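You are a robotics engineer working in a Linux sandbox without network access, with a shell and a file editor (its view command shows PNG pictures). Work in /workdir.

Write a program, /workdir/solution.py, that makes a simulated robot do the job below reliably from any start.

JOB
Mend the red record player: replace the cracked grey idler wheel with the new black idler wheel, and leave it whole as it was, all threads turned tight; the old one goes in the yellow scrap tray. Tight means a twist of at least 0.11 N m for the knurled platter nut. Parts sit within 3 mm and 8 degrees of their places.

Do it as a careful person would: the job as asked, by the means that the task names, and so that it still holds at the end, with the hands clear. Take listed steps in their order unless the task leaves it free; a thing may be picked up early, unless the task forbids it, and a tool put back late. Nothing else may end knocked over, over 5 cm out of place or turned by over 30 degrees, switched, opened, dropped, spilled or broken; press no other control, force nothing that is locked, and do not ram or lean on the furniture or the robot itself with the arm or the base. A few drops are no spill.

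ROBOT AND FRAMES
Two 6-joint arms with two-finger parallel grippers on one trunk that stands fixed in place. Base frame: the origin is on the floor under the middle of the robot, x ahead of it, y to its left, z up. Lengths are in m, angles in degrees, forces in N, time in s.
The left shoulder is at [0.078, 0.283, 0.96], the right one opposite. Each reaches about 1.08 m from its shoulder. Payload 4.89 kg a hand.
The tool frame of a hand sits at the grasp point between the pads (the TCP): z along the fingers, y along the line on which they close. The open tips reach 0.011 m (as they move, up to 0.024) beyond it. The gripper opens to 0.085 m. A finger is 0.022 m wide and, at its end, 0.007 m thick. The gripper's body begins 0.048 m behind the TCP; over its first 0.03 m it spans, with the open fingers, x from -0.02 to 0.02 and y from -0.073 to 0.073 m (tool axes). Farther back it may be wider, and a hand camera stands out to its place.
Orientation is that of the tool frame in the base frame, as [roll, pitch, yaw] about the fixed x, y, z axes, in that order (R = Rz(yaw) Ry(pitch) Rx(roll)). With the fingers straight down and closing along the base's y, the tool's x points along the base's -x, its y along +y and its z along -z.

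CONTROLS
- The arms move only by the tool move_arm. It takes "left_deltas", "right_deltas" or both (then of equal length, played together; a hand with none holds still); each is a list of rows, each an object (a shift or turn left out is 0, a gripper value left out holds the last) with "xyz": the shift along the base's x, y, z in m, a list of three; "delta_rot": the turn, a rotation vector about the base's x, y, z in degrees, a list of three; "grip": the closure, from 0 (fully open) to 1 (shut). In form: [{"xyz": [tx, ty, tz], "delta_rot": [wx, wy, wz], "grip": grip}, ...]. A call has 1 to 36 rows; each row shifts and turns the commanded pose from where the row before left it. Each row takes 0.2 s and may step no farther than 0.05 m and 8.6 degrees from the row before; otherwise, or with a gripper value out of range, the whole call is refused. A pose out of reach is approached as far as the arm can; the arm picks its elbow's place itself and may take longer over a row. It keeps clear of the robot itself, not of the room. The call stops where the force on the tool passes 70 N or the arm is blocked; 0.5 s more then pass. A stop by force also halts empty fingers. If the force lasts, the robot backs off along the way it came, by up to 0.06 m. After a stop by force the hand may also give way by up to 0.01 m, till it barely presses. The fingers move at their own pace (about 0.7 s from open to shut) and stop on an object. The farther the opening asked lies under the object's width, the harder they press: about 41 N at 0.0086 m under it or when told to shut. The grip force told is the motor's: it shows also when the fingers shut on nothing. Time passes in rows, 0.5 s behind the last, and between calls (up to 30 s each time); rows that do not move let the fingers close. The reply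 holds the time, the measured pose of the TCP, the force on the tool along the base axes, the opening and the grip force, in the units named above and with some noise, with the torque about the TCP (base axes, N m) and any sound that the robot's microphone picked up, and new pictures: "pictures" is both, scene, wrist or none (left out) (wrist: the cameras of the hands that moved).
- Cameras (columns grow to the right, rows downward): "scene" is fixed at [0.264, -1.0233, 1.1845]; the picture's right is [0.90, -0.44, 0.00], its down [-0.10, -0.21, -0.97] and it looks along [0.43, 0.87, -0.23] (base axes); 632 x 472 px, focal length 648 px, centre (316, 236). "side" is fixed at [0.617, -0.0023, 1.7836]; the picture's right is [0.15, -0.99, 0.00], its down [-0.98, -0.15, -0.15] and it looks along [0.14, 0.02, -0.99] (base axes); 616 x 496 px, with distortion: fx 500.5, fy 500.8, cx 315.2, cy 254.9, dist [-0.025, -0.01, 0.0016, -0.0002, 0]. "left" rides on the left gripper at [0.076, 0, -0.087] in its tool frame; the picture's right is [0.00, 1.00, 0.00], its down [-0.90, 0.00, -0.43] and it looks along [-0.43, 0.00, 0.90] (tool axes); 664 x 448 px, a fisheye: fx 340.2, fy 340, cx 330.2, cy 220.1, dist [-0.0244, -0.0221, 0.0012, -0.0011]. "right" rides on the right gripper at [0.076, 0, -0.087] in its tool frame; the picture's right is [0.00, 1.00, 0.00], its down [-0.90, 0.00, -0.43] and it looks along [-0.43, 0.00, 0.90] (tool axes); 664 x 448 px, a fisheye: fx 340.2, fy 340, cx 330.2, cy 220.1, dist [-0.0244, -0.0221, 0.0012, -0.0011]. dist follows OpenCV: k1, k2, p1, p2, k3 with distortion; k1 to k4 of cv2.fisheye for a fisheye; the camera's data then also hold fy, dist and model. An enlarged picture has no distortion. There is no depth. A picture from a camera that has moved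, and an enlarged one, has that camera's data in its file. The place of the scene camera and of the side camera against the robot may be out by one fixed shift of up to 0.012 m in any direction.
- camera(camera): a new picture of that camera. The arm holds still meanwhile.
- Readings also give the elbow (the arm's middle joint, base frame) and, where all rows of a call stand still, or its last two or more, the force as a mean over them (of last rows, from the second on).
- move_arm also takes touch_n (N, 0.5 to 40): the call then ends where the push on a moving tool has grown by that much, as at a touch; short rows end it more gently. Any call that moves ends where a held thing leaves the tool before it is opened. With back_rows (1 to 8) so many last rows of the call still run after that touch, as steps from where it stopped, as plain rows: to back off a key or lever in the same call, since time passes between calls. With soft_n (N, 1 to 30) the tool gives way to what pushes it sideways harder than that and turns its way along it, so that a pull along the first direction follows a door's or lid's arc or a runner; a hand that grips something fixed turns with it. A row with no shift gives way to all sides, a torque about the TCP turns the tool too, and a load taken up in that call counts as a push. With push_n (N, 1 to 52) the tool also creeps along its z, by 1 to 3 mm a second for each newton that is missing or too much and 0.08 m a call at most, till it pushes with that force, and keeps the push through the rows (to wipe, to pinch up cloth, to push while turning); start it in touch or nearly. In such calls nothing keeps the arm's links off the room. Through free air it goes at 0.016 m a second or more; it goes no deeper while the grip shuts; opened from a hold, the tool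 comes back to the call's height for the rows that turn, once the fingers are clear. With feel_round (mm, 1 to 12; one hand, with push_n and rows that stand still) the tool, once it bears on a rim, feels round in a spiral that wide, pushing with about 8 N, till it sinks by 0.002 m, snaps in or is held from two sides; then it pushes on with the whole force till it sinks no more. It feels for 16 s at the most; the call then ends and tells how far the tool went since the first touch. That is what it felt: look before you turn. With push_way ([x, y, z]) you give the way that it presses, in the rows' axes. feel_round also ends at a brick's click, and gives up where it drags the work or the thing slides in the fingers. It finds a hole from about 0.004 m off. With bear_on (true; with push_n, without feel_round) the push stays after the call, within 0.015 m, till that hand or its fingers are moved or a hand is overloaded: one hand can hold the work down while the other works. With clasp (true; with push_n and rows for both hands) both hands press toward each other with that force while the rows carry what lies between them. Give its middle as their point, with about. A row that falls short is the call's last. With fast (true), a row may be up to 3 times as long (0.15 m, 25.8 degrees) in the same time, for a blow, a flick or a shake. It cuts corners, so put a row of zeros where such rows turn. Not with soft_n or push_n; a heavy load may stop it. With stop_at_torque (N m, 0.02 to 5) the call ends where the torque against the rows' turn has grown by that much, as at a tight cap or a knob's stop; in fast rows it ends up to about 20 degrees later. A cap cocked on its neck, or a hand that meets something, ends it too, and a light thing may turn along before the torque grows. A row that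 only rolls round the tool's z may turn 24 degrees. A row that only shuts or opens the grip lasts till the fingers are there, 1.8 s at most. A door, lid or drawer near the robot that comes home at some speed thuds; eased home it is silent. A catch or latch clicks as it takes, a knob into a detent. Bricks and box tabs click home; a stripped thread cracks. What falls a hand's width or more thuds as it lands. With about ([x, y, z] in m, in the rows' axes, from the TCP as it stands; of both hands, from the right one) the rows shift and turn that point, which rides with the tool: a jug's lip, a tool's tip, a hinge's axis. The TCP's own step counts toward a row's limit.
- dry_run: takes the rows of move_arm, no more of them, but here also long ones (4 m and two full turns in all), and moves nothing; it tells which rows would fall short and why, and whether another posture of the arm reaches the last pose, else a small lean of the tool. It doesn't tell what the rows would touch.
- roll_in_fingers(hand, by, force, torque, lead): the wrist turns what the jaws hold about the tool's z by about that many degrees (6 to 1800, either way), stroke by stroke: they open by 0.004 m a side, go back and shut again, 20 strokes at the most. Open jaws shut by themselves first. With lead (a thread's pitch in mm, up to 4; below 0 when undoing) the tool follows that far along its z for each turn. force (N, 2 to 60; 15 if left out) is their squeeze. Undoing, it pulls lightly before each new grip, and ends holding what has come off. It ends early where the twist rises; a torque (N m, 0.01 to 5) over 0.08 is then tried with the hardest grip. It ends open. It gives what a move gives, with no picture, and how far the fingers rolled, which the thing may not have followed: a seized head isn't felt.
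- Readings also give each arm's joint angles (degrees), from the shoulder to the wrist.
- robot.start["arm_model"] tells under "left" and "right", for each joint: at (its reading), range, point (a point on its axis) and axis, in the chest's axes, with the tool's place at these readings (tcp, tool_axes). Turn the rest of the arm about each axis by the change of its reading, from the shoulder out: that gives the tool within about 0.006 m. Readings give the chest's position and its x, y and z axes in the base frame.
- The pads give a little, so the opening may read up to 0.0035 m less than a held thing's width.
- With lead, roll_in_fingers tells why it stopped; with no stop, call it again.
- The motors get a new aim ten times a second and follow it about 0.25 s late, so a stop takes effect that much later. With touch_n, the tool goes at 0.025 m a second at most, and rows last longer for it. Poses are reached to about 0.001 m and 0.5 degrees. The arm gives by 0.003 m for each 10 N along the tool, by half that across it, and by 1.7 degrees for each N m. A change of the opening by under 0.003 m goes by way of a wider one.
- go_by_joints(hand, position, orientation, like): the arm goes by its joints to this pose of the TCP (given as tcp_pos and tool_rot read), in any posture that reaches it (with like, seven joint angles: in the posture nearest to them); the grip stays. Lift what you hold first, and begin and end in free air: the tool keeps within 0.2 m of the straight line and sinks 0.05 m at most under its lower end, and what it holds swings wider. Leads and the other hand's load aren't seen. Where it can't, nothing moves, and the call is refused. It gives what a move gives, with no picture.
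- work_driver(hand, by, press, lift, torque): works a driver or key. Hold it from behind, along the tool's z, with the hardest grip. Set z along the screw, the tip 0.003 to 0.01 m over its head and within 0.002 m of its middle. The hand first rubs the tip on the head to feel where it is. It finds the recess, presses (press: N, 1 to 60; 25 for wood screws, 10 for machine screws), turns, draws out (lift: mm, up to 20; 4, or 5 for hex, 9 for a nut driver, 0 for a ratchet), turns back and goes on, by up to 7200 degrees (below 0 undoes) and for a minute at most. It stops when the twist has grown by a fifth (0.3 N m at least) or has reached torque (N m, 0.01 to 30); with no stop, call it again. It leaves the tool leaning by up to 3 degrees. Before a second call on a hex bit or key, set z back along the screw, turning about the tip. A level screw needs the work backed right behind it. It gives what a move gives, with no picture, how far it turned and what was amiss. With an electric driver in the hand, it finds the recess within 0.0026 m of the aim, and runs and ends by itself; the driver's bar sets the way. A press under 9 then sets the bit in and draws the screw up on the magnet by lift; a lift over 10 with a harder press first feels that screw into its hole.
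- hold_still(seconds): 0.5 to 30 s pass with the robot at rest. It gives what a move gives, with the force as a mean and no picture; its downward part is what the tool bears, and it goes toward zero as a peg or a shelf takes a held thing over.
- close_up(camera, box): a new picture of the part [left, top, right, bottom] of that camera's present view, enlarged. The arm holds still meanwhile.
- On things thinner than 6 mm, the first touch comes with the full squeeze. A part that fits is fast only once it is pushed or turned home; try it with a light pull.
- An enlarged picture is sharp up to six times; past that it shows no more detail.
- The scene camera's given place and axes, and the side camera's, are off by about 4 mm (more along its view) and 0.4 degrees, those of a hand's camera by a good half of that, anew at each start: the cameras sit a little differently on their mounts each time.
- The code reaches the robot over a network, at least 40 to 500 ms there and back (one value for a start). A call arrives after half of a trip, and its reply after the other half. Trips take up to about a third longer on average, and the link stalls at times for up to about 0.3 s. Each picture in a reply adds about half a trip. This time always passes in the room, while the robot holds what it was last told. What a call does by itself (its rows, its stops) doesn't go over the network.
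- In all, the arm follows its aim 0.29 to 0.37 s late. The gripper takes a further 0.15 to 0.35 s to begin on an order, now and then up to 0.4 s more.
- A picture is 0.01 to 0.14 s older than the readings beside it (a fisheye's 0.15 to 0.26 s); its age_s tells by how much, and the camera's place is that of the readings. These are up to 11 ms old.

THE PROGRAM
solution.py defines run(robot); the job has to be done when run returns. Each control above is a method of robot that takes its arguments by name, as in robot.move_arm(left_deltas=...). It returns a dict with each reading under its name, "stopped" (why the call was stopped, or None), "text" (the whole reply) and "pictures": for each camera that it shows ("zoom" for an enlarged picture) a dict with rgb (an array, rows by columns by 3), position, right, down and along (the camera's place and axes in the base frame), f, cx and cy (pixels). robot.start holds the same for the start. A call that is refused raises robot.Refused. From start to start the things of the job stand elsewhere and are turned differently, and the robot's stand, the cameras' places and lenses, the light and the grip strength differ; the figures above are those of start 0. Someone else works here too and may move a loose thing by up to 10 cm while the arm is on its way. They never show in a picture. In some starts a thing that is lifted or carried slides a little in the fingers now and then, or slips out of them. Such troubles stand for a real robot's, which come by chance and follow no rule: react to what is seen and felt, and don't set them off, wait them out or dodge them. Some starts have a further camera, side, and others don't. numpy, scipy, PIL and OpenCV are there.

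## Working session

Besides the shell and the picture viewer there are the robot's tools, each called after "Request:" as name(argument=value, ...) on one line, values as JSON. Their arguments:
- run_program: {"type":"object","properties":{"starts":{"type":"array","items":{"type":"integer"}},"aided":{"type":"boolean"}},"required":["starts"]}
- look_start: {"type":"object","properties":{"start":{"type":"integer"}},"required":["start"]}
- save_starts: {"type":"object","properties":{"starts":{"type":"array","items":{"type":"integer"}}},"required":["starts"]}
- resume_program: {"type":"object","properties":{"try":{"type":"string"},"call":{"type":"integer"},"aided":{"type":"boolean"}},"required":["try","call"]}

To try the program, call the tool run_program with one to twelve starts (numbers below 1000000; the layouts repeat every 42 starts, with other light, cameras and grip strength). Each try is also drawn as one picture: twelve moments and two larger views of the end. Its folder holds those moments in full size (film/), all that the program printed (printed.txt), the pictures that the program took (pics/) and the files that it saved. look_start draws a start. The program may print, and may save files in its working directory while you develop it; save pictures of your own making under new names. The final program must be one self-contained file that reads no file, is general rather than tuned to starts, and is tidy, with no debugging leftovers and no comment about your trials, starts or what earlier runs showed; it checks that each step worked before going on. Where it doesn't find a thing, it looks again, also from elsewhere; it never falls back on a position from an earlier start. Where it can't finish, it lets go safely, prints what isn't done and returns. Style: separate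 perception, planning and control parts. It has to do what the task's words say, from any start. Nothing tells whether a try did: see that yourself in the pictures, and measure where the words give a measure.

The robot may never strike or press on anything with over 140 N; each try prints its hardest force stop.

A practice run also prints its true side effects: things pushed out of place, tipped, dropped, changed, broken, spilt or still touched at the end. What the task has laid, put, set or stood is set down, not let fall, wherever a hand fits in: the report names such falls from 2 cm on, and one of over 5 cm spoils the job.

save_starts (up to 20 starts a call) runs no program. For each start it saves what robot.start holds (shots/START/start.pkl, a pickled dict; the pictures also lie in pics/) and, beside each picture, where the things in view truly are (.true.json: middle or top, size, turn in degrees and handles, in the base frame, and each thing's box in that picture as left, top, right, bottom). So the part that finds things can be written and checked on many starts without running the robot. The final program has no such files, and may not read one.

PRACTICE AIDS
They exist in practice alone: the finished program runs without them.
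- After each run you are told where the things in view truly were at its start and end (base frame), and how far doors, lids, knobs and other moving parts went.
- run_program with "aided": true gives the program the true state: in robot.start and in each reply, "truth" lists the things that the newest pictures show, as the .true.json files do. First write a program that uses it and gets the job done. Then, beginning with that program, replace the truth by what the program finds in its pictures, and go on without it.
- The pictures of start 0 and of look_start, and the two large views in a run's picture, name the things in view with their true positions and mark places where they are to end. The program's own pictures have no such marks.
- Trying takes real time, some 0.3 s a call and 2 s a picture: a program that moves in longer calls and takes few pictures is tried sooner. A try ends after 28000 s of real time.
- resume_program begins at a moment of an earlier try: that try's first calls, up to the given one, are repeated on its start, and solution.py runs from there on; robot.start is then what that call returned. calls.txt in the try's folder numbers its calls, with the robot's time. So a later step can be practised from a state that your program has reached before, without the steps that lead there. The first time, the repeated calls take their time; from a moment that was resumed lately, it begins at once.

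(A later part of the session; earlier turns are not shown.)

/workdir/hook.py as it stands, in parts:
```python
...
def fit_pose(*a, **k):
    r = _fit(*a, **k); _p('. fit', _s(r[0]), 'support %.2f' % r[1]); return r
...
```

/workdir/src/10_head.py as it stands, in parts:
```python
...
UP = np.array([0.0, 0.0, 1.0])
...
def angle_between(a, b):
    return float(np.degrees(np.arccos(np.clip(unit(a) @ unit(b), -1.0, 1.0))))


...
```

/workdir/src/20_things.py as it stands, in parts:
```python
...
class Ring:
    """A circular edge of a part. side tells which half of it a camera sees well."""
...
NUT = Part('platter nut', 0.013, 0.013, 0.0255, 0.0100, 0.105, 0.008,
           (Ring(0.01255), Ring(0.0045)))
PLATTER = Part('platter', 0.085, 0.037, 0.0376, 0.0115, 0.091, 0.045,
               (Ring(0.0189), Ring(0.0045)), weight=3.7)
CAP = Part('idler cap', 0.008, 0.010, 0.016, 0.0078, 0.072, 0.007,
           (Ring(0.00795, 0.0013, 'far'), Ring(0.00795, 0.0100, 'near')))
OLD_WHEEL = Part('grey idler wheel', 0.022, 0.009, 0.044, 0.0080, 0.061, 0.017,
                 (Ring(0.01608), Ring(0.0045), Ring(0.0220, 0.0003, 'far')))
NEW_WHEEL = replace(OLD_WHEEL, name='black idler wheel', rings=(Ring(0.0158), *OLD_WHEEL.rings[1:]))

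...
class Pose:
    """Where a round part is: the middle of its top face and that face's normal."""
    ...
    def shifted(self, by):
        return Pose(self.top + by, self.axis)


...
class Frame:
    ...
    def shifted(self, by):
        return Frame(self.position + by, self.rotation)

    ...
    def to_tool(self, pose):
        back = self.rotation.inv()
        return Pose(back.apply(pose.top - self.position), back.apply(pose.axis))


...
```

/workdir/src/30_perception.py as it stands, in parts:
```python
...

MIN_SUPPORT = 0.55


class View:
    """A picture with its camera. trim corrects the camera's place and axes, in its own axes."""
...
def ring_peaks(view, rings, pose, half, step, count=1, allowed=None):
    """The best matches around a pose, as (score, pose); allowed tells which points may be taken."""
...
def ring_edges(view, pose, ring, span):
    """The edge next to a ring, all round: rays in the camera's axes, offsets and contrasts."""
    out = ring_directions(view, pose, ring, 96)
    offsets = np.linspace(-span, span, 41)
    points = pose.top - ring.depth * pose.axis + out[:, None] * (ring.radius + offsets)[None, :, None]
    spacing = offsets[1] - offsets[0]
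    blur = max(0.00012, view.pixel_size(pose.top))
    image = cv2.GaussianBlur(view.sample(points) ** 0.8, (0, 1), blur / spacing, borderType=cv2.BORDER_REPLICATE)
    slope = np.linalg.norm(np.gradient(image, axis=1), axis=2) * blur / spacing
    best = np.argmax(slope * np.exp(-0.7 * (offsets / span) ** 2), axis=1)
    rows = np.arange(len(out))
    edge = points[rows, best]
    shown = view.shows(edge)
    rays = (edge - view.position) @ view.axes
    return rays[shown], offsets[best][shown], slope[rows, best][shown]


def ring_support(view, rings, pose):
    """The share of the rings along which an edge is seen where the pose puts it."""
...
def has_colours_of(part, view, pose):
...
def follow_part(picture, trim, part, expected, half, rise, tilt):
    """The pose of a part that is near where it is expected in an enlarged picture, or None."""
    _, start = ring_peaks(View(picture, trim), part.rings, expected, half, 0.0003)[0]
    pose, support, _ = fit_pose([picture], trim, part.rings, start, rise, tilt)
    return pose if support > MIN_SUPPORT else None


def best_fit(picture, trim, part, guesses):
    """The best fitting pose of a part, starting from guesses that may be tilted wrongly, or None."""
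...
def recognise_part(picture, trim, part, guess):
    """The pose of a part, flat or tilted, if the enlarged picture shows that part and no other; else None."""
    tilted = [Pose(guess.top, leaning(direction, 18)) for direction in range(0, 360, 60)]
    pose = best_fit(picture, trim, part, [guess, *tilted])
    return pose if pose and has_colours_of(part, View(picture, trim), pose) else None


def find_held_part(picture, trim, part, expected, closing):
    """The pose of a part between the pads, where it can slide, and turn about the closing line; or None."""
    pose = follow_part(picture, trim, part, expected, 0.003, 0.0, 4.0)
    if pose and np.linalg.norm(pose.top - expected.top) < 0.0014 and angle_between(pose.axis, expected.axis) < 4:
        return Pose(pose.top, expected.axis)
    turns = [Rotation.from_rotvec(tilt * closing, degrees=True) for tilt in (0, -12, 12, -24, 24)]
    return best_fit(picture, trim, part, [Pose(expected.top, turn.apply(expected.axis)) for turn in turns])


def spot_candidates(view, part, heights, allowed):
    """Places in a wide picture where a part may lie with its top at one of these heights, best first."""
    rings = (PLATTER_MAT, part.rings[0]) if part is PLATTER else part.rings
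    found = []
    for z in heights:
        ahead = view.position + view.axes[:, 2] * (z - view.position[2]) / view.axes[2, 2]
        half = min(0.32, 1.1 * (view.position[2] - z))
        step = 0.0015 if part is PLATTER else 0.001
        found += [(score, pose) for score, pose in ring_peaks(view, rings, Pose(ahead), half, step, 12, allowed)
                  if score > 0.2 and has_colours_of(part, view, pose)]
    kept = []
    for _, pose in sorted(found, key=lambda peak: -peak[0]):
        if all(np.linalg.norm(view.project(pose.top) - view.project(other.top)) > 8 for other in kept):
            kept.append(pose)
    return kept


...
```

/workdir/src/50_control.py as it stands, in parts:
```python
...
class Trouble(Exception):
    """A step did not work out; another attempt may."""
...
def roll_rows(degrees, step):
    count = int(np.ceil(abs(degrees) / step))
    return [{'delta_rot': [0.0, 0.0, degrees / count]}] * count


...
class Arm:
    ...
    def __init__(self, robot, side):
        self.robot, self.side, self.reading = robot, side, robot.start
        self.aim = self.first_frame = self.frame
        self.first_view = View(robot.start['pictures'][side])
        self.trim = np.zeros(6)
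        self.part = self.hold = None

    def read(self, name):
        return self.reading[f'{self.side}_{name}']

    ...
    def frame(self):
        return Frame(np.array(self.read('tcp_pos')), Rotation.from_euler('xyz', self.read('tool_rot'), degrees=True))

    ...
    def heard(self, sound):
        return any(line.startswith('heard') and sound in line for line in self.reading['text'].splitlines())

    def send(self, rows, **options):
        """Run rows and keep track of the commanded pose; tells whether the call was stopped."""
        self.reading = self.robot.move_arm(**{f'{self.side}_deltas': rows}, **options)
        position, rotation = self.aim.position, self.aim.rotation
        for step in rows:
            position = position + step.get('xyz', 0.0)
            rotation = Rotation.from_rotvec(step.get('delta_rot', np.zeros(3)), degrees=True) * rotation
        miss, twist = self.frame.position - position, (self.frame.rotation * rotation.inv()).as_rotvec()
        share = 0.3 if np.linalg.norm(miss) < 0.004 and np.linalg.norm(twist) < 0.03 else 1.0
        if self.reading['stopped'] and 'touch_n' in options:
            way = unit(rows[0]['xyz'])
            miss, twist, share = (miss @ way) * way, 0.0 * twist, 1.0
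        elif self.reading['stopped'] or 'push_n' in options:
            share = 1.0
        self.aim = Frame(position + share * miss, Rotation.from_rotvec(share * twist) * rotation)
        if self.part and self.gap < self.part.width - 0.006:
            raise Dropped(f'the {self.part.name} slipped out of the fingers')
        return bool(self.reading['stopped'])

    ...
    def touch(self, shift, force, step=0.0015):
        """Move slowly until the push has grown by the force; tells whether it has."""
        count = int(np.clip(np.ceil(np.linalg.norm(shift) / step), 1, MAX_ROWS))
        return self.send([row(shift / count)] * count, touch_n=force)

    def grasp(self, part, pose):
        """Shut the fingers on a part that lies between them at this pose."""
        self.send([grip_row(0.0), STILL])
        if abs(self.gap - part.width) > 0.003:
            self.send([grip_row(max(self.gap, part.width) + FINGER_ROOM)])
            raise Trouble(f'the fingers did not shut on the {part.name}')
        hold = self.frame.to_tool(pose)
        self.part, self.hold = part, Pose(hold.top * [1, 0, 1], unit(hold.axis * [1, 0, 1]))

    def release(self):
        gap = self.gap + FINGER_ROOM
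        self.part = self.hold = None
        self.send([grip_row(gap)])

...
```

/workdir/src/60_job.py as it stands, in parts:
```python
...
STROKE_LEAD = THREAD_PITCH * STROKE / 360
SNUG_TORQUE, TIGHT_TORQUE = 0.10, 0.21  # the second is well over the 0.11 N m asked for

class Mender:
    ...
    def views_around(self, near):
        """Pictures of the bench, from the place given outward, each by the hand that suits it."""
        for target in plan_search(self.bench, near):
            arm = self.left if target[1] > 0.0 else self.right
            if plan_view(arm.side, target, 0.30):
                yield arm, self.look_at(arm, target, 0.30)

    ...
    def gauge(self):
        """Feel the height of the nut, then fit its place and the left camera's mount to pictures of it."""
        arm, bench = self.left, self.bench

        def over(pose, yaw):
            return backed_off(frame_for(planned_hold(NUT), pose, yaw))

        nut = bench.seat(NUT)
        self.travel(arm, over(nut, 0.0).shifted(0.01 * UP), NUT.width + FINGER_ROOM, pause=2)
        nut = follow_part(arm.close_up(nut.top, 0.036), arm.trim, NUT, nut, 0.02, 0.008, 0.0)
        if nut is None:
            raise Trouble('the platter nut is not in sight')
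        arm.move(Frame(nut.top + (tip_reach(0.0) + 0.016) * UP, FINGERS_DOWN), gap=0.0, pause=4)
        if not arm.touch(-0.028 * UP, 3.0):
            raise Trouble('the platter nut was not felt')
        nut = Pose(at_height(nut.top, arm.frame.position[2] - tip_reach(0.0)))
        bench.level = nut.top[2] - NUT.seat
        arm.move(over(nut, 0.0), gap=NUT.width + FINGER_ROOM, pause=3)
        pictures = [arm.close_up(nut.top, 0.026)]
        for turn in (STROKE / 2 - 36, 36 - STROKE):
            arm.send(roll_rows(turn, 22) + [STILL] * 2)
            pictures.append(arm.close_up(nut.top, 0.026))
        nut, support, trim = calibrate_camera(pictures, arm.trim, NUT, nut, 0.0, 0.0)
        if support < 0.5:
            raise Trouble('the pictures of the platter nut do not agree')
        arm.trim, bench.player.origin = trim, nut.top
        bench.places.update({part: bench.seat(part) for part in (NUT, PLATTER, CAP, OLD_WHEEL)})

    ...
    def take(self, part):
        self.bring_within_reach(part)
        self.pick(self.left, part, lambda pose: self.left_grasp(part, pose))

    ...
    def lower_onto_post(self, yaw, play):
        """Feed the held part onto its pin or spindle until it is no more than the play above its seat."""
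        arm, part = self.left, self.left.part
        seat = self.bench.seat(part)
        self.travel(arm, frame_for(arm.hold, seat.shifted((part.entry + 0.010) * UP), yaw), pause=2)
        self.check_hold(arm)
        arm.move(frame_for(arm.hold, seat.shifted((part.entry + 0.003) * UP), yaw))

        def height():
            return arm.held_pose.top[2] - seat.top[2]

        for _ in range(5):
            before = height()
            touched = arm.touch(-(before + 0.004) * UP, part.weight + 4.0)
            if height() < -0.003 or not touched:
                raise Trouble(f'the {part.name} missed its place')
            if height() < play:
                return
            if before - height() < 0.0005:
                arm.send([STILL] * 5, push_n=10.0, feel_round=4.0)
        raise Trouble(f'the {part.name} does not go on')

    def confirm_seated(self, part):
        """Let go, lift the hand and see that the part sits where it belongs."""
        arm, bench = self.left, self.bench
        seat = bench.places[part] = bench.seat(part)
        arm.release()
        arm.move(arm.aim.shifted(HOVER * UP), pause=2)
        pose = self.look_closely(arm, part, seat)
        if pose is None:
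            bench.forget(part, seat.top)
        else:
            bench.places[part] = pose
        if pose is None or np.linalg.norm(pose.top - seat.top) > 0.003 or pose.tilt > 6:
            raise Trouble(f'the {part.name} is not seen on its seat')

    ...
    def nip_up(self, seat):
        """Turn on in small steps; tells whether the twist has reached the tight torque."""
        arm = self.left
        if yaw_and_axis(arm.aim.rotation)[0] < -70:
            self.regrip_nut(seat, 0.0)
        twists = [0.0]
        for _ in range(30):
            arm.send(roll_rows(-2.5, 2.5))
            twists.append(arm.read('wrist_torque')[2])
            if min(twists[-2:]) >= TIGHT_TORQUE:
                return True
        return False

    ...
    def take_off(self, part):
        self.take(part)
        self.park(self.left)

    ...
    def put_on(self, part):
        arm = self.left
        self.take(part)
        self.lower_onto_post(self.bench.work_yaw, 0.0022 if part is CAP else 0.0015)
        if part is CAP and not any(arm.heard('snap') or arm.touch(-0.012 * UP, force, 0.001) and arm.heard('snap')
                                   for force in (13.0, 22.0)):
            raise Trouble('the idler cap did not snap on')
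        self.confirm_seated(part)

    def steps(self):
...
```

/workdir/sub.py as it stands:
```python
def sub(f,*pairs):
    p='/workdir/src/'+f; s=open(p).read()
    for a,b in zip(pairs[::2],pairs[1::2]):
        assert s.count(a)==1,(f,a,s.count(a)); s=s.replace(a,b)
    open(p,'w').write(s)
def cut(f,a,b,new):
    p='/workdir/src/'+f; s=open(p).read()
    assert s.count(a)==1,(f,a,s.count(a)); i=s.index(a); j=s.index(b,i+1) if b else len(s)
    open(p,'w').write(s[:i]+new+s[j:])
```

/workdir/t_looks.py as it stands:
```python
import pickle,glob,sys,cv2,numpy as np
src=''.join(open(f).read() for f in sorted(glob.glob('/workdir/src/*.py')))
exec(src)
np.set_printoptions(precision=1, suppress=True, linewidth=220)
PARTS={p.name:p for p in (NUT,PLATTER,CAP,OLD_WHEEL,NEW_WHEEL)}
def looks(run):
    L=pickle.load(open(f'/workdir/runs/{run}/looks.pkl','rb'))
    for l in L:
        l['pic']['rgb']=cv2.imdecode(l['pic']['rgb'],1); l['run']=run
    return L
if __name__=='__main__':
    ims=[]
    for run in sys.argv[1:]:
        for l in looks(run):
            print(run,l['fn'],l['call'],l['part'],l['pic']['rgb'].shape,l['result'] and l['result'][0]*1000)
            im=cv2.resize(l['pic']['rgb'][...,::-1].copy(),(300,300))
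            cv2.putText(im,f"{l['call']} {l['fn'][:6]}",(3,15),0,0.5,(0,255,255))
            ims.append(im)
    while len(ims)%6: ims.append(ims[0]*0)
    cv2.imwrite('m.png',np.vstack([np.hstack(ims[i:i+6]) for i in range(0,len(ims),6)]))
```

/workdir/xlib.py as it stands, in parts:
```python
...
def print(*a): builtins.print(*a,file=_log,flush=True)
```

```bash
cd /workdir && cat > e.py <<'EOF'
exec(open('/workdir/sub.py').read())
sub('20_things.py',
"(Ring(0.00795, 0.0013, 'far'), Ring(0.00795, 0.0100, 'near')))","(Ring(0.00795, 0.00135), Ring(0.0069), Ring(0.00795, 0.0100, 'near')))")
EOF
cp -r src src_bak021; cat > t_eval.py <<'EOF'
from t_looks import *
import os,time
from multiprocessing import Pool
TN={'platter nut':'nut','platter':'record platter','idler cap':'cap','grey idler wheel':'grey','black idler wheel':'black'}
def true_of(l):
    T=[t for t in l['truth'] or [] if TN[l['part']] in t['name'] and not (l['part']=='platter' and 'nut' in t['name']) and 'goal' not in t['name']]
    if not T or 'foot_top_z' not in T[0]: return None
    t=T[0]; part=PARTS[l['part']]; lo,hi=t['foot_top_z']
    tilt=np.degrees(np.arcsin(np.clip((hi-lo-part.height-0.001)/(2*part.radius),0,1)))
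    return np.array([*t['centre'][:2],(lo+hi+2*t['centre'][2])/4+part.height/2]),tilt
def one(run):
    rng=np.random.default_rng(1); out=[]
    L=looks(run); held={l['call'] for l in L if l['fn']=='find_held_part'}
    for l in L:
        if not np.any(l['trim']) or not true_of(l): continue
        if l['fn']=='follow_part' and l['call'] in held: continue
        if ONLY and not any(o in l['part'] for o in ONLY): continue
        t,tt=true_of(l); part=PARTS[l['part']]; e=Pose(*l['expected'])
        for k in range(N):
            if l['fn']=='find_held_part':
                d=rng.normal(0,0.002,3)*(k>0); c=l['args'][0]; d-=c*(c@d)
                r=find_held_part(l['pic'],l['trim'],part,e.shifted(d),c)
            elif l['fn']=='follow_part':
                e2=e if k==0 else Pose(t+rng.normal(0,1,3)*[0.003,0.003,0.0015],e.axis)
                r=follow_part(l['pic'],l['trim'],part,e2,0.012,0.003,6.0)
            else: continue
            out.append([run,l['call'],k,l['fn'][:4],l['part'],None if r is None else (r.top-t)*1000,None if r is None else r.tilt,tt,None if r is None else ring_support(View(l['pic'],l['trim']),part.rings,r)])
    D=[o[5] for o in out if o[5] is not None and o[3]=='foll' and o[7]<3]
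    off=np.median(D,0)*[1,1,0] if D else 0
    for o in out:
        if o[5] is not None: o[5]=o[5]-off
    return out
N=int(os.environ.get('N',3)); ONLY=os.environ.get('ONLY','').split()
if __name__=='__main__':
    runs=[os.path.basename(p) for a in sys.argv[1:] for p in sorted(glob.glob(f'runs/{a}*')) if os.path.exists(p+'/looks.pkl')]
    t0=time.time()
    with Pool(2) as p: R=sum(p.map(one,runs),[])
    for fn in ('foll','find'):
        for n in PARTS:
            S=[o for o in R if o[3]==fn and o[4]==n and o[7]<3]
            G=[o for o in S if o[5] is not None]
            if not G: continue
            D=np.array([o[5] for o in G]); T=np.array([o[6] for o in G]); U=np.array([o[8] for o in G])
            print(fn,n[:11].ljust(11),len(S),'none',len(S)-len(G),'xy rms %.2f max %.1f'%(np.sqrt((D[:,:2]**2).sum(1).mean()),np.hypot(D[:,0],D[:,1]).max()),'z %.2f+-%.2f max %.1f'%(D[:,2].mean(),D[:,2].std(),abs(D[:,2]).max()),'tilt %.1f max %.1f'%(T.mean(),T.max()),'supp %.2f min %.2f'%(U.mean(),U.min()))
    bad=[o for o in R if o[5] is None or np.hypot(*o[5][:2])>2.2 or abs(o[5][2])>2.5 or abs(o[6]-o[7])>4.5]
    for o in bad[:int(os.environ.get('B',15))]: print(*o[:6],o[6] and round(o[6],1),round(o[7],1),o[8] and round(o[8],2))
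    print(len(bad),'bad; %.0fs'%(time.time()-t0))
EOF
B=0 python t_eval.py 021; python e.py; python t_eval.py 021
```

```text
foll platter nut 72 none 0 xy rms 0.57 max 1.2 z 0.38+-0.33 max 0.9 tilt 0.9 max 1.5 supp 0.80 min 0.75
foll platter     78 none 0 xy rms 0.63 max 1.4 z -0.73+-0.42 max 1.4 tilt 0.5 max 1.1 supp 0.85 min 0.70
foll idler cap   96 none 0 xy rms 0.93 max 4.3 z 0.13+-1.14 max 5.9 tilt 1.3 max 9.7 supp 0.96 min 0.64
foll grey idler  48 none 0 xy rms 0.57 max 1.3 z -0.65+-0.32 max 1.1 tilt 0.4 max 0.8 supp 0.93 min 0.91
foll black idler 63 none 0 xy rms 0.71 max 1.8 z -0.58+-0.60 max 1.5 tilt 0.4 max 0.8 supp 0.95 min 0.87
find platter nut 24 none 0 xy rms 0.89 max 1.4 z -1.29+-0.70 max 2.4 tilt 1.2 max 2.3 supp 0.80 min 0.71
find platter     30 none 0 xy rms 0.68 max 1.4 z -0.59+-0.68 max 1.6 tilt 0.3 max 0.9 supp 0.94 min 0.45
find idler cap   36 none 0 xy rms 0.75 max 2.2 z -0.28+-1.17 max 4.0 tilt 4.3 max 10.9 supp 0.83 min 0.64
find black idler 24 none 0 xy rms 0.76 max 1.5 z -0.57+-0.46 max 1.3 tilt 0.3 max 0.7 supp 0.93 min 0.80
30 bad; 45s
foll platter nut 72 none 0 xy rms 0.55 max 1.1 z 0.38+-0.33 max 0.9 tilt 0.9 max 1.5 supp 0.80 min 0.75
foll platter     78 none 0 xy rms 0.67 max 1.5 z -0.73+-0.42 max 1.4 tilt 0.5 max 1.1 supp 0.85 min 0.70
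foll idler cap   96 none 13 xy rms 1.94 max 4.4 z 1.83+-1.64 max 6.1 tilt 3.1 max 10.5 supp 0.75 min 0.55
foll grey idler  48 none 0 xy rms 0.59 max 1.4 z -0.65+-0.32 max 1.1 tilt 0.4 max 0.8 supp 0.93 min 0.91
foll black idler 63 none 0 xy rms 0.71 max 1.7 z -0.58+-0.60 max 1.5 tilt 0.4 max 0.8 supp 0.95 min 0.87
find platter nut 24 none 0 xy rms 0.84 max 1.4 z -1.29+-0.70 max 2.4 tilt 1.2 max 2.3 supp 0.80 min 0.71
find platter     30 none 0 xy rms 0.68 max 1.3 z -0.59+-0.68 max 1.6 tilt 0.3 max 0.9 supp 0.94 min 0.45
find idler cap   36 none 0 xy rms 0.80 max 2.4 z -0.55+-0.77 max 3.7 tilt 0.8 max 9.7 supp 0.81 min 0.63
find black idler 24 none 0 xy rms 0.80 max 1.6 z -0.57+-0.46 max 1.3 tilt 0.3 max 0.7 supp 0.93 min 0.80
021_start0 135 1 find idler cap [ 1.5  2.  -3.7] 0.4 0.0 0.7
021_start0 153 0 find idler cap [-1.5 -1.2  0.8] 9.7 0.0 0.63
021_start18 93 0 foll idler cap [-3.5  0.6  3.6] 10.5 0.0 0.57
021_start18 93 1 foll idler cap [-3.5  0.6  3.6] 10.5 0.0 0.57
021_start18 93 2 foll idler cap [-3.5  0.6  3.6] 10.5 0.0 0.57
021_start18 133 0 foll idler cap [-2.6 -0.1  3.6] 10.3 0.0 0.56
021_start18 133 1 foll idler cap None None 0.0 None
021_start18 144 0 foll idler cap [-3.9  0.8  5.2] 9.9 0.0 0.56
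021_start18 144 1 foll idler cap [-3.8  0.8  5.1] 9.7 0.0 0.56
021_start18 144 2 foll idler cap [-3.3  0.8  4.3] 8.5 0.0 0.58
021_start21 200 0 foll idler cap [-3.3  0.7  6.1] 2.6 0.0 0.66
021_start21 200 1 foll idler cap None None 0.0 None
021_start21 200 2 foll idler cap [-3.1  0.7  5.8] 2.6 0.0 0.68
021_start21 203 0 foll idler cap None None 0.0 None
021_start21 203 1 foll idler cap None None 0.0 None
42 bad; 39s
```

```bash
cd /workdir && cat > e.py <<'EOF'
exec(open('/workdir/sub.py').read())
sub('20_things.py',
"(Ring(0.00795, 0.00135), Ring(0.0069), Ring(0.00795, 0.0100, 'near')))","(Ring(0.00795, 0.00135), Ring(0.0070, 0.0, 'near'), Ring(0.00795, 0.0100, 'near')))")
EOF
python e.py; export ONLY=cap B=4; python t_eval.py 021; cat > e.py <<'EOF'
exec(open('/workdir/sub.py').read())
sub('30_perception.py',
"""    best = np.argmax(slope * np.exp(-0.7 * (offsets / span) ** 2), axis=1)
""","""    crest = slope >= cv2.dilate(slope, np.ones((1, 3), np.uint8))
    best = np.argmax(crest * slope / (slope + SAT) * np.exp(-0.7 * (offsets / span) ** 2), axis=1)
""","MIN_SUPPORT = 0.55","MIN_SUPPORT = 0.55\nimport os; SAT=float(os.environ.get('SAT',1))")
EOF
python e.py; for s in 0.5 1.5 4; do echo SAT $s; SAT=$s python t_eval.py 021; done
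```

```text
foll idler cap   96 none 0 xy rms 0.66 max 2.4 z 1.54+-1.35 max 5.9 tilt 6.0 max 11.1 supp 0.81 min 0.59
find idler cap   36 none 0 xy rms 2.26 max 3.5 z -0.35+-0.56 max 1.8 tilt 0.9 max 9.1 supp 0.83 min 0.64
021_start0 153 2 find idler cap [-1.1 -0.8 -0.5] 9.1 0.0 0.64
021_start18 93 0 foll idler cap [-0.2  0.3  2.5] 9.8 0.0 0.77
021_start18 93 1 foll idler cap [-0.2  0.3  2.5] 9.8 0.0 0.77
021_start18 93 2 foll idler cap [-0.2  0.3  2.6] 9.8 0.0 0.77
79 bad; 16s
SAT 0.5
foll idler cap   96 none 0 xy rms 0.64 max 3.6 z 0.03+-0.70 max 4.3 tilt 0.8 max 10.4 supp 0.98 min 0.79
find idler cap   36 none 0 xy rms 0.72 max 1.3 z -0.36+-0.49 max 1.4 tilt 0.8 max 2.3 supp 0.96 min 0.85
021_start21 203 0 foll idler cap [-2.1  1.1  4.3] 1.7 0.0 0.83
021_start21 210 0 foll idler cap [-2.   0.9  1.4] 10.4 0.0 0.85
021_start21 210 1 foll idler cap [-1.7  0.8  1.1] 10.3 0.0 0.87
021_start21 210 2 foll idler cap [-1.2  0.8  0.5] 10.0 0.0 0.87
8 bad; 12s
SAT 1.5
foll idler cap   96 none 0 xy rms 0.59 max 2.6 z 0.04+-0.62 max 4.7 tilt 0.8 max 10.5 supp 0.97 min 0.80
find idler cap   36 none 0 xy rms 0.75 max 1.3 z -0.39+-0.54 max 1.8 tilt 0.7 max 2.3 supp 0.93 min 0.80
021_start21 203 0 foll idler cap [-2.3  1.2  4.7] 1.7 0.0 0.8
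021_start21 210 0 foll idler cap [-2.   0.9  1.5] 10.5 0.0 0.8
021_start21 210 1 foll idler cap [-1.8  0.8  1.2] 10.4 0.0 0.82
021_start21 210 2 foll idler cap [-1.6  0.8  1. ] 10.3 0.0 0.82
8 bad; 13s
SAT 4
foll idler cap   96 none 0 xy rms 0.76 max 2.6 z 0.58+-1.14 max 4.8 tilt 2.6 max 10.5 supp 0.92 min 0.75
find idler cap   36 none 0 xy rms 1.37 max 3.5 z -0.33+-0.49 max 1.3 tilt 0.7 max 2.3 supp 0.90 min 0.76
021_start18 93 0 foll idler cap [-2.5  0.6  2.4] 9.7 0.0 0.81
021_start18 93 1 foll idler cap [-2.5  0.6  2.5] 9.7 0.0 0.8
021_start18 93 2 foll idler cap [-2.6  0.6  2.5] 9.7 0.0 0.78
021_start21 203 0 foll idler cap [-2.2  1.2  4.8] 1.7 0.0 0.8
34 bad; 15s
```

```bash
cd /workdir && cat > t_neg.py <<'EOF'
from t_looks import *
import os
from multiprocessing import Pool
def one(run):
    out=[]
    L=looks(run); held={l['call'] for l in L if l['fn']=='find_held_part'}
    for l in L:
        if l['fn']!='follow_part' or l['call'] in held or l['result'] is None: continue
        e=Pose(*l['result']); shown=l['part']
        tests={'platter':[(NUT,0.014),(NUT,0.0),(CAP,-0.004),(NEW_WHEEL,0)],'black idler wheel':[(CAP,0.011),(NUT,0.004),(PLATTER,0.0)],'grey idler wheel':[(CAP,0.011),(NUT,0.004),(NEW_WHEEL,0)],'idler cap':[(NUT,0.003)],'platter nut':[(CAP,-0.003),(NEW_WHEEL,-0.004)]}[shown]
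        for part,dz in tests:
            g=e.shifted(dz*UP); v=View(l['pic'],l['trim'])
            _,st=ring_peaks(v,part.rings,g,0.012,0.0003)[0]
            p,s,_=fit_pose([l['pic']],l['trim'],part.rings,st,0.003,6.0)
            out.append((part.name,shown,s,has_colours_of(part,v,p)))
    return out
if __name__=='__main__':
    runs=[os.path.basename(p) for a in sys.argv[1:] for p in sorted(glob.glob(f'runs/{a}*'))]
    with Pool(2) as p: R=sum(p.map(one,runs),[])
    for k in sorted({r[:2] for r in R}):
        s=np.array([r[2] for r in R if r[:2]==k]); c=np.array([r[3] for r in R if r[:2]==k]); print(k,len(s),'mean %.2f max %.2f'%(s.mean(),s.max()),'pass',(s>MIN_SUPPORT).sum(),'with colour',((s>MIN_SUPPORT)&c).sum())
EOF
export SAT=0.7; python t_neg.py 021; B=8 python t_eval.py 021
```

```text
('black idler wheel', 'grey idler wheel') 16 mean 0.91 max 0.95 pass 16 with colour 0
('black idler wheel', 'platter') 26 mean 0.32 max 0.39 pass 0 with colour 0
('black idler wheel', 'platter nut') 40 mean 0.37 max 0.46 pass 0 with colour 0
('idler cap', 'black idler wheel') 24 mean 0.29 max 0.40 pass 0 with colour 0
('idler cap', 'grey idler wheel') 16 mean 0.33 max 0.38 pass 0 with colour 0
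('idler cap', 'platter') 26 mean 0.30 max 0.41 pass 0 with colour 0
('idler cap', 'platter nut') 40 mean 0.41 max 0.51 pass 0 with colour 0
('platter', 'black idler wheel') 24 mean 0.47 max 0.62 pass 4 with colour 3
('platter nut', 'black idler wheel') 24 mean 0.39 max 0.48 pass 0 with colour 0
('platter nut', 'grey idler wheel') 16 mean 0.40 max 0.46 pass 0 with colour 0
('platter nut', 'idler cap') 32 mean 0.43 max 0.63 pass 4 with colour 3
('platter nut', 'platter') 52 mean 0.35 max 0.43 pass 0 with colour 0
foll platter nut 72 none 0 xy rms 0.80 max 1.5 z 0.83+-0.59 max 2.0 tilt 1.1 max 1.8 supp 0.87 min 0.79
foll platter     78 none 0 xy rms 0.62 max 1.4 z -0.77+-0.46 max 1.5 tilt 0.6 max 1.2 supp 0.94 min 0.86
foll idler cap   96 none 0 xy rms 0.63 max 2.6 z -0.02+-0.60 max 4.6 tilt 0.8 max 10.4 supp 0.98 min 0.82
foll grey idler  48 none 0 xy rms 0.58 max 1.4 z -0.65+-0.33 max 1.2 tilt 0.4 max 0.7 supp 0.97 min 0.94
foll black idler 63 none 0 xy rms 0.66 max 1.8 z -0.65+-0.57 max 1.6 tilt 0.4 max 0.7 supp 0.97 min 0.91
find platter nut 24 none 0 xy rms 0.74 max 1.4 z -1.04+-0.68 max 2.4 tilt 0.9 max 2.3 supp 0.88 min 0.79
find platter     30 none 0 xy rms 0.84 max 2.2 z -0.63+-0.85 max 3.4 tilt 0.3 max 1.3 supp 0.94 min 0.32
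find idler cap   36 none 0 xy rms 0.71 max 2.2 z -0.57+-0.74 max 3.7 tilt 0.8 max 2.3 supp 0.95 min 0.84
find black idler 24 none 0 xy rms 0.77 max 1.5 z -0.57+-0.46 max 1.3 tilt 0.2 max 0.7 supp 0.94 min 0.88
021_start0 135 1 find idler cap [ 1.3  1.8 -3.7] 0.4 0.0 0.85
021_start21 203 0 foll idler cap [-2.3  1.2  4.6] 1.7 0.0 0.82
021_start21 210 0 foll idler cap [-2.   0.9  1.5] 10.4 0.0 0.84
021_start21 210 1 foll idler cap [-1.8  0.9  1.2] 10.4 0.0 0.85
021_start21 210 2 foll idler cap [-1.8  0.8  1.1] 10.4 0.0 0.85
021_start21 218 0 find idler cap [ 1.  -0.8 -0.2] 8.7 3.6 1.0
021_start21 218 1 find idler cap [ 1.  -0.8 -0.2] 8.7 3.6 1.0
021_start21 218 2 find idler cap [ 0.9 -0.8 -0.1] 8.8 3.6 1.0
9 bad; 36s
```

```bash
cd /workdir && cat > e.py <<'EOF'
exec(open('/workdir/sub.py').read())
sub('20_things.py',
"(Ring(0.01255), Ring(0.0045)))","(Ring(0.01263), Ring(0.0045)))",
"Ring(0.0189)","Ring(0.0188)",
"Ring(0.01608), Ring(0.0045), Ring(0.0220, 0.0003, 'far')","Ring(0.0160), Ring(0.0045), Ring(0.0219, 0.0003, 'far')",
"Ring(0.0158)","Ring(0.01573)")
sub('30_perception.py',
"MIN_SUPPORT = 0.55\nimport os; SAT=float(os.environ.get('SAT',1))","MIN_SUPPORT = 0.68",
"slope + SAT","slope + 0.7")
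cut('30_perception.py',"    pose = follow_part(picture, trim, part, expected, 0.003, 0.0, 4.0)","\n\ndef spot_candidates",
"""    turns = [Rotation.from_rotvec(tilt * closing, degrees=True) for tilt in (0, -12, 12, -24, 24)]
    pose = best_fit(picture, trim, part, [Pose(expected.top, turn.apply(expected.axis)) for turn in turns])
    return Pose(pose.top, expected.axis) if pose and angle_between(pose.axis, expected.axis) < 3 else pose
""")
sub('50_control.py',
"""        self.part = self.hold = None

    def read(""","""        self.part = self.hold = None
        self.sounds = []

    def read(""",
"""        return any(line.startswith('heard') and sound in line for line in self.reading['text'].splitlines())
""","""        return any(sound in line for line in self.sounds)
""",
"""        position, rotation = self.aim.position, self.aim.rotation
""","""        self.sounds += [line for line in self.reading['text'].splitlines() if line.startswith('heard')]
        position, rotation = self.aim.position, self.aim.rotation
""",
"""        hold = self.frame.to_tool(pose)
""","""        hold = self.frame.to_tool(pose)
        self.sounds.clear()
""")
sub('60_job.py',
"""            touched = arm.touch(-(before + 0.004) * UP, part.weight + 4.0)
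            if height() < -0.003 or not touched:
""","""            arm.touch(-(before + 0.007) * UP, part.weight + 4.0)
            if height() < -0.0045:
""",
"SNUG_TORQUE, TIGHT_TORQUE = 0.10, 0.21 ","SNUG_TORQUE, TIGHT_TORQUE = 0.10, 0.27 ",
"""        twists = [0.0]
        for _ in range(30):
            arm.send(roll_rows(-2.5, 2.5))
            twists.append(arm.read('wrist_torque')[2])
            if min(twists[-2:]) >= TIGHT_TORQUE:
                return True
""","""        for _ in range(45):
            arm.send(roll_rows(-1.5, 1.5))
            if arm.read('wrist_torque')[2] >= TIGHT_TORQUE:
                return True
""",
"""        self.lower_onto_post(self.bench.work_yaw, 0.0022 if part is CAP else 0.0015)
        if part is CAP and not any(arm.heard('snap') or arm.touch(-0.012 * UP, force, 0.001) and arm.heard('snap')
                                   for force in (13.0, 22.0)):
            raise Trouble('the idler cap did not snap on')
        self.confirm_seated(part)
""","""        self.lower_onto_post(self.bench.work_yaw, 0.0035)
        if part is CAP:
            self.snap_on()
        self.confirm_seated(part)
""",
"""    def confirm_seated(""","""    def snap_on(self):
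        arm = self.left
        for force in (13.0, 22.0):
            if not arm.heard('snap'):
                arm.touch(-0.012 * UP, force, 0.001)
        if not arm.heard('snap'):
            raise Trouble('the idler cap did not snap on')

    def confirm_seated(""",
"""        arm, bench = self.left, self.bench
        seat = bench.places[part] = bench.seat(part)
        arm.release()
""","""        arm, bench = self.left, self.bench
        seat = bench.places[part] = bench.seat(part)
        arm.release()
""" ,
"""        arm = self.left
        self.take(part)
        self.lower_onto_post(self.bench""","""        self.take(part)
        self.lower_onto_post(self.bench""")
EOF
python e.py; ./build.sh; unset ONLY; B=8 python t_eval.py 021; cat > t_rec.py <<'EOF'
from t_looks import *
import os
for p in sorted(glob.glob('runs/0*/looks.pkl')):
    run=p.split('/')[1]
    for l in looks(run):
        if l['fn']=='recognise_part':
            r=recognise_part(l['pic'],l['trim'],PARTS[l['part']],Pose(*l['expected']))
            if r or l['result']: print(run,l['call'],l['part'],l['result'] and l['result'][0]*1000,r and (r.top*1000,round(r.tilt),round(ring_support(View(l['pic'],l['trim']),PARTS[l['part']].rings,r),2)))
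EOF
python t_rec.py
```

```text
unused: ['wrap'] long lines: [] lines 1351
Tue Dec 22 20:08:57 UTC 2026
foll platter nut 72 none 0 xy rms 0.63 max 1.5 z 0.31+-0.56 max 1.5 tilt 1.1 max 2.0 supp 0.86 min 0.78
foll platter     78 none 0 xy rms 0.53 max 1.0 z -0.10+-0.47 max 1.1 tilt 0.5 max 1.1 supp 0.94 min 0.86
foll idler cap   96 none 0 xy rms 0.63 max 2.5 z -0.02+-0.60 max 4.6 tilt 0.8 max 10.4 supp 0.98 min 0.82
foll grey idler  48 none 0 xy rms 0.53 max 1.1 z 0.18+-0.39 max 1.1 tilt 0.4 max 0.7 supp 0.97 min 0.94
foll black idler 63 none 0 xy rms 0.72 max 1.7 z -0.10+-0.54 max 1.1 tilt 0.3 max 0.7 supp 0.97 min 0.91
find platter nut 24 none 0 xy rms 0.85 max 1.2 z -1.45+-0.53 max 2.3 tilt 0.2 max 0.5 supp 0.86 min 0.82
find platter     30 none 0 xy rms 0.67 max 1.0 z -0.48+-0.39 max 1.1 tilt 0.1 max 0.4 supp 0.99 min 0.95
find idler cap   36 none 0 xy rms 0.61 max 1.1 z -0.32+-0.47 max 1.4 tilt 0.2 max 0.4 supp 0.95 min 0.89
find black idler 24 none 0 xy rms 0.63 max 1.1 z -0.26+-0.29 max 0.8 tilt 0.2 max 0.3 supp 0.95 min 0.91
021_start21 203 0 foll idler cap [-2.3  1.2  4.6] 1.7 0.0 0.82
021_start21 210 0 foll idler cap [-2.   0.9  1.5] 10.4 0.0 0.84
021_start21 210 1 foll idler cap [-1.8  0.8  1.2] 10.4 0.0 0.85
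021_start21 210 2 foll idler cap [-1.8  0.8  1.1] 10.4 0.0 0.85
021_start21 218 0 find idler cap [ 1.  -0.8 -0.2] 8.7 3.6 1.0
021_start21 218 1 find idler cap [ 1.  -0.9 -0.2] 8.7 3.6 1.0
021_start21 218 2 find idler cap [ 0.9 -0.8 -0.1] 8.8 3.6 1.0
7 bad; 52s
017_start0 3 black idler wheel [ 938.3 -224.5  742.4] (array([ 939.5, -225.2,  739.4]), 0, np.float64(1.0))
017_start1 4 black idler wheel [1002.6  -13.4  750.7] (array([1004.7,  -12. ,  747.6]), 0, np.float64(0.97))
017_start10 4 black idler wheel [1010.2 -151.7  753.5] (array([1011.8, -151.6,  751. ]), 14, np.float64(0.91))
017_start16 4 black idler wheel [1004.   -69.1  744.5] (array([1006.2,  -68.2,  741. ]), 0, np.float64(0.96))
017_start18 4 black idler wheel [1038.1 -160.5  741.2] (array([1040.4, -160.6,  738.4]), 1, np.float64(0.95))
017_start2 4 black idler wheel [ 963.3 -114.3  743.3] (array([ 965.4, -113.8,  739.2]), 1, np.float64(0.98))
017_start3 3 black idler wheel [927.8  -2.3 744.6] (array([928.9,  -0.9, 741.7]), 1, np.float64(0.99))
017_start5 3 black idler wheel [ 957.1 -162.2  747.9] (array([ 958.5, -162.3,  744.9]), 22, np.float64(0.9))
018_start16 4 black idler wheel [1003.9  -69.2  744.7] (array([1006.5,  -68.1,  740.6]), 0, np.float64(0.95))
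018_start16 146 idler cap [1259.6 -362.6  744.7] None
018_start5 3 black idler wheel [ 957.1 -162.2  747.7] (array([ 958.6, -162.3,  744.7]), 22, np.float64(0.9))
018_start5 143 idler cap [1180.9 -304.5  786.9] None
020_start10 4 black idler wheel [1010.2 -151.7  753.3] (array([1011.7, -151.6,  750.9]), 14, np.float64(0.93))
020_start10 41 black idler wheel [1014.8 -149.6  747.9] (array([1016.7, -149.1,  744.9]), 0, np.float64(0.9))
020_start16 4 black idler wheel [1003.9  -69.2  744.6] (array([1006. ,  -68.3,  741.2]), 0, np.float64(0.96))
020_start16 80 platter nut [874.2 249.2 821.7] (array([875. , 248.6, 818. ]), 2, np.float64(0.83))
020_start2 4 black idler wheel [ 963.1 -114.1  743.1] (array([ 965.1, -113.7,  739.1]), 0, np.float64(0.95))
021_start0 3 black idler wheel [ 940.  -225.5  738.2] (array([ 939.5, -225.2,  739.4]), 0, np.float64(0.99))
021_start10 4 black idler wheel [1012.5 -151.6  749.7] (array([1011.6, -151.6,  751. ]), 14, np.float64(0.89))
021_start18 4 black idler wheel [1040.8 -160.9  737.1] (array([1040.3, -160.9,  738.1]), 1, np.float64(0.95))
021_start21 3 black idler wheel [854.6 -52.3 748.1] (array([854.4, -52.6, 749.3]), 1, np.float64(0.97))
021_start27 3 black idler wheel [1023.5 -120.8  746. ] (array([1022.7, -120.9,  747.2]), 1, np.float64(0.96))
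021_start30 3 black idler wheel [ 909.9 -151.5  743.5] (array([ 909.5, -151.5,  744.8]), 0, np.float64(1.0))
021_start5 3 black idler wheel [ 959.1 -162.4  743.7] (array([ 958.6, -162.4,  744.7]), 22, np.float64(0.91))
021_start6 4 black idler wheel [ 834.4 -240.6  741. ] (array([ 834.3, -240.2,  742.2]), 19, np.float64(1.0))
```

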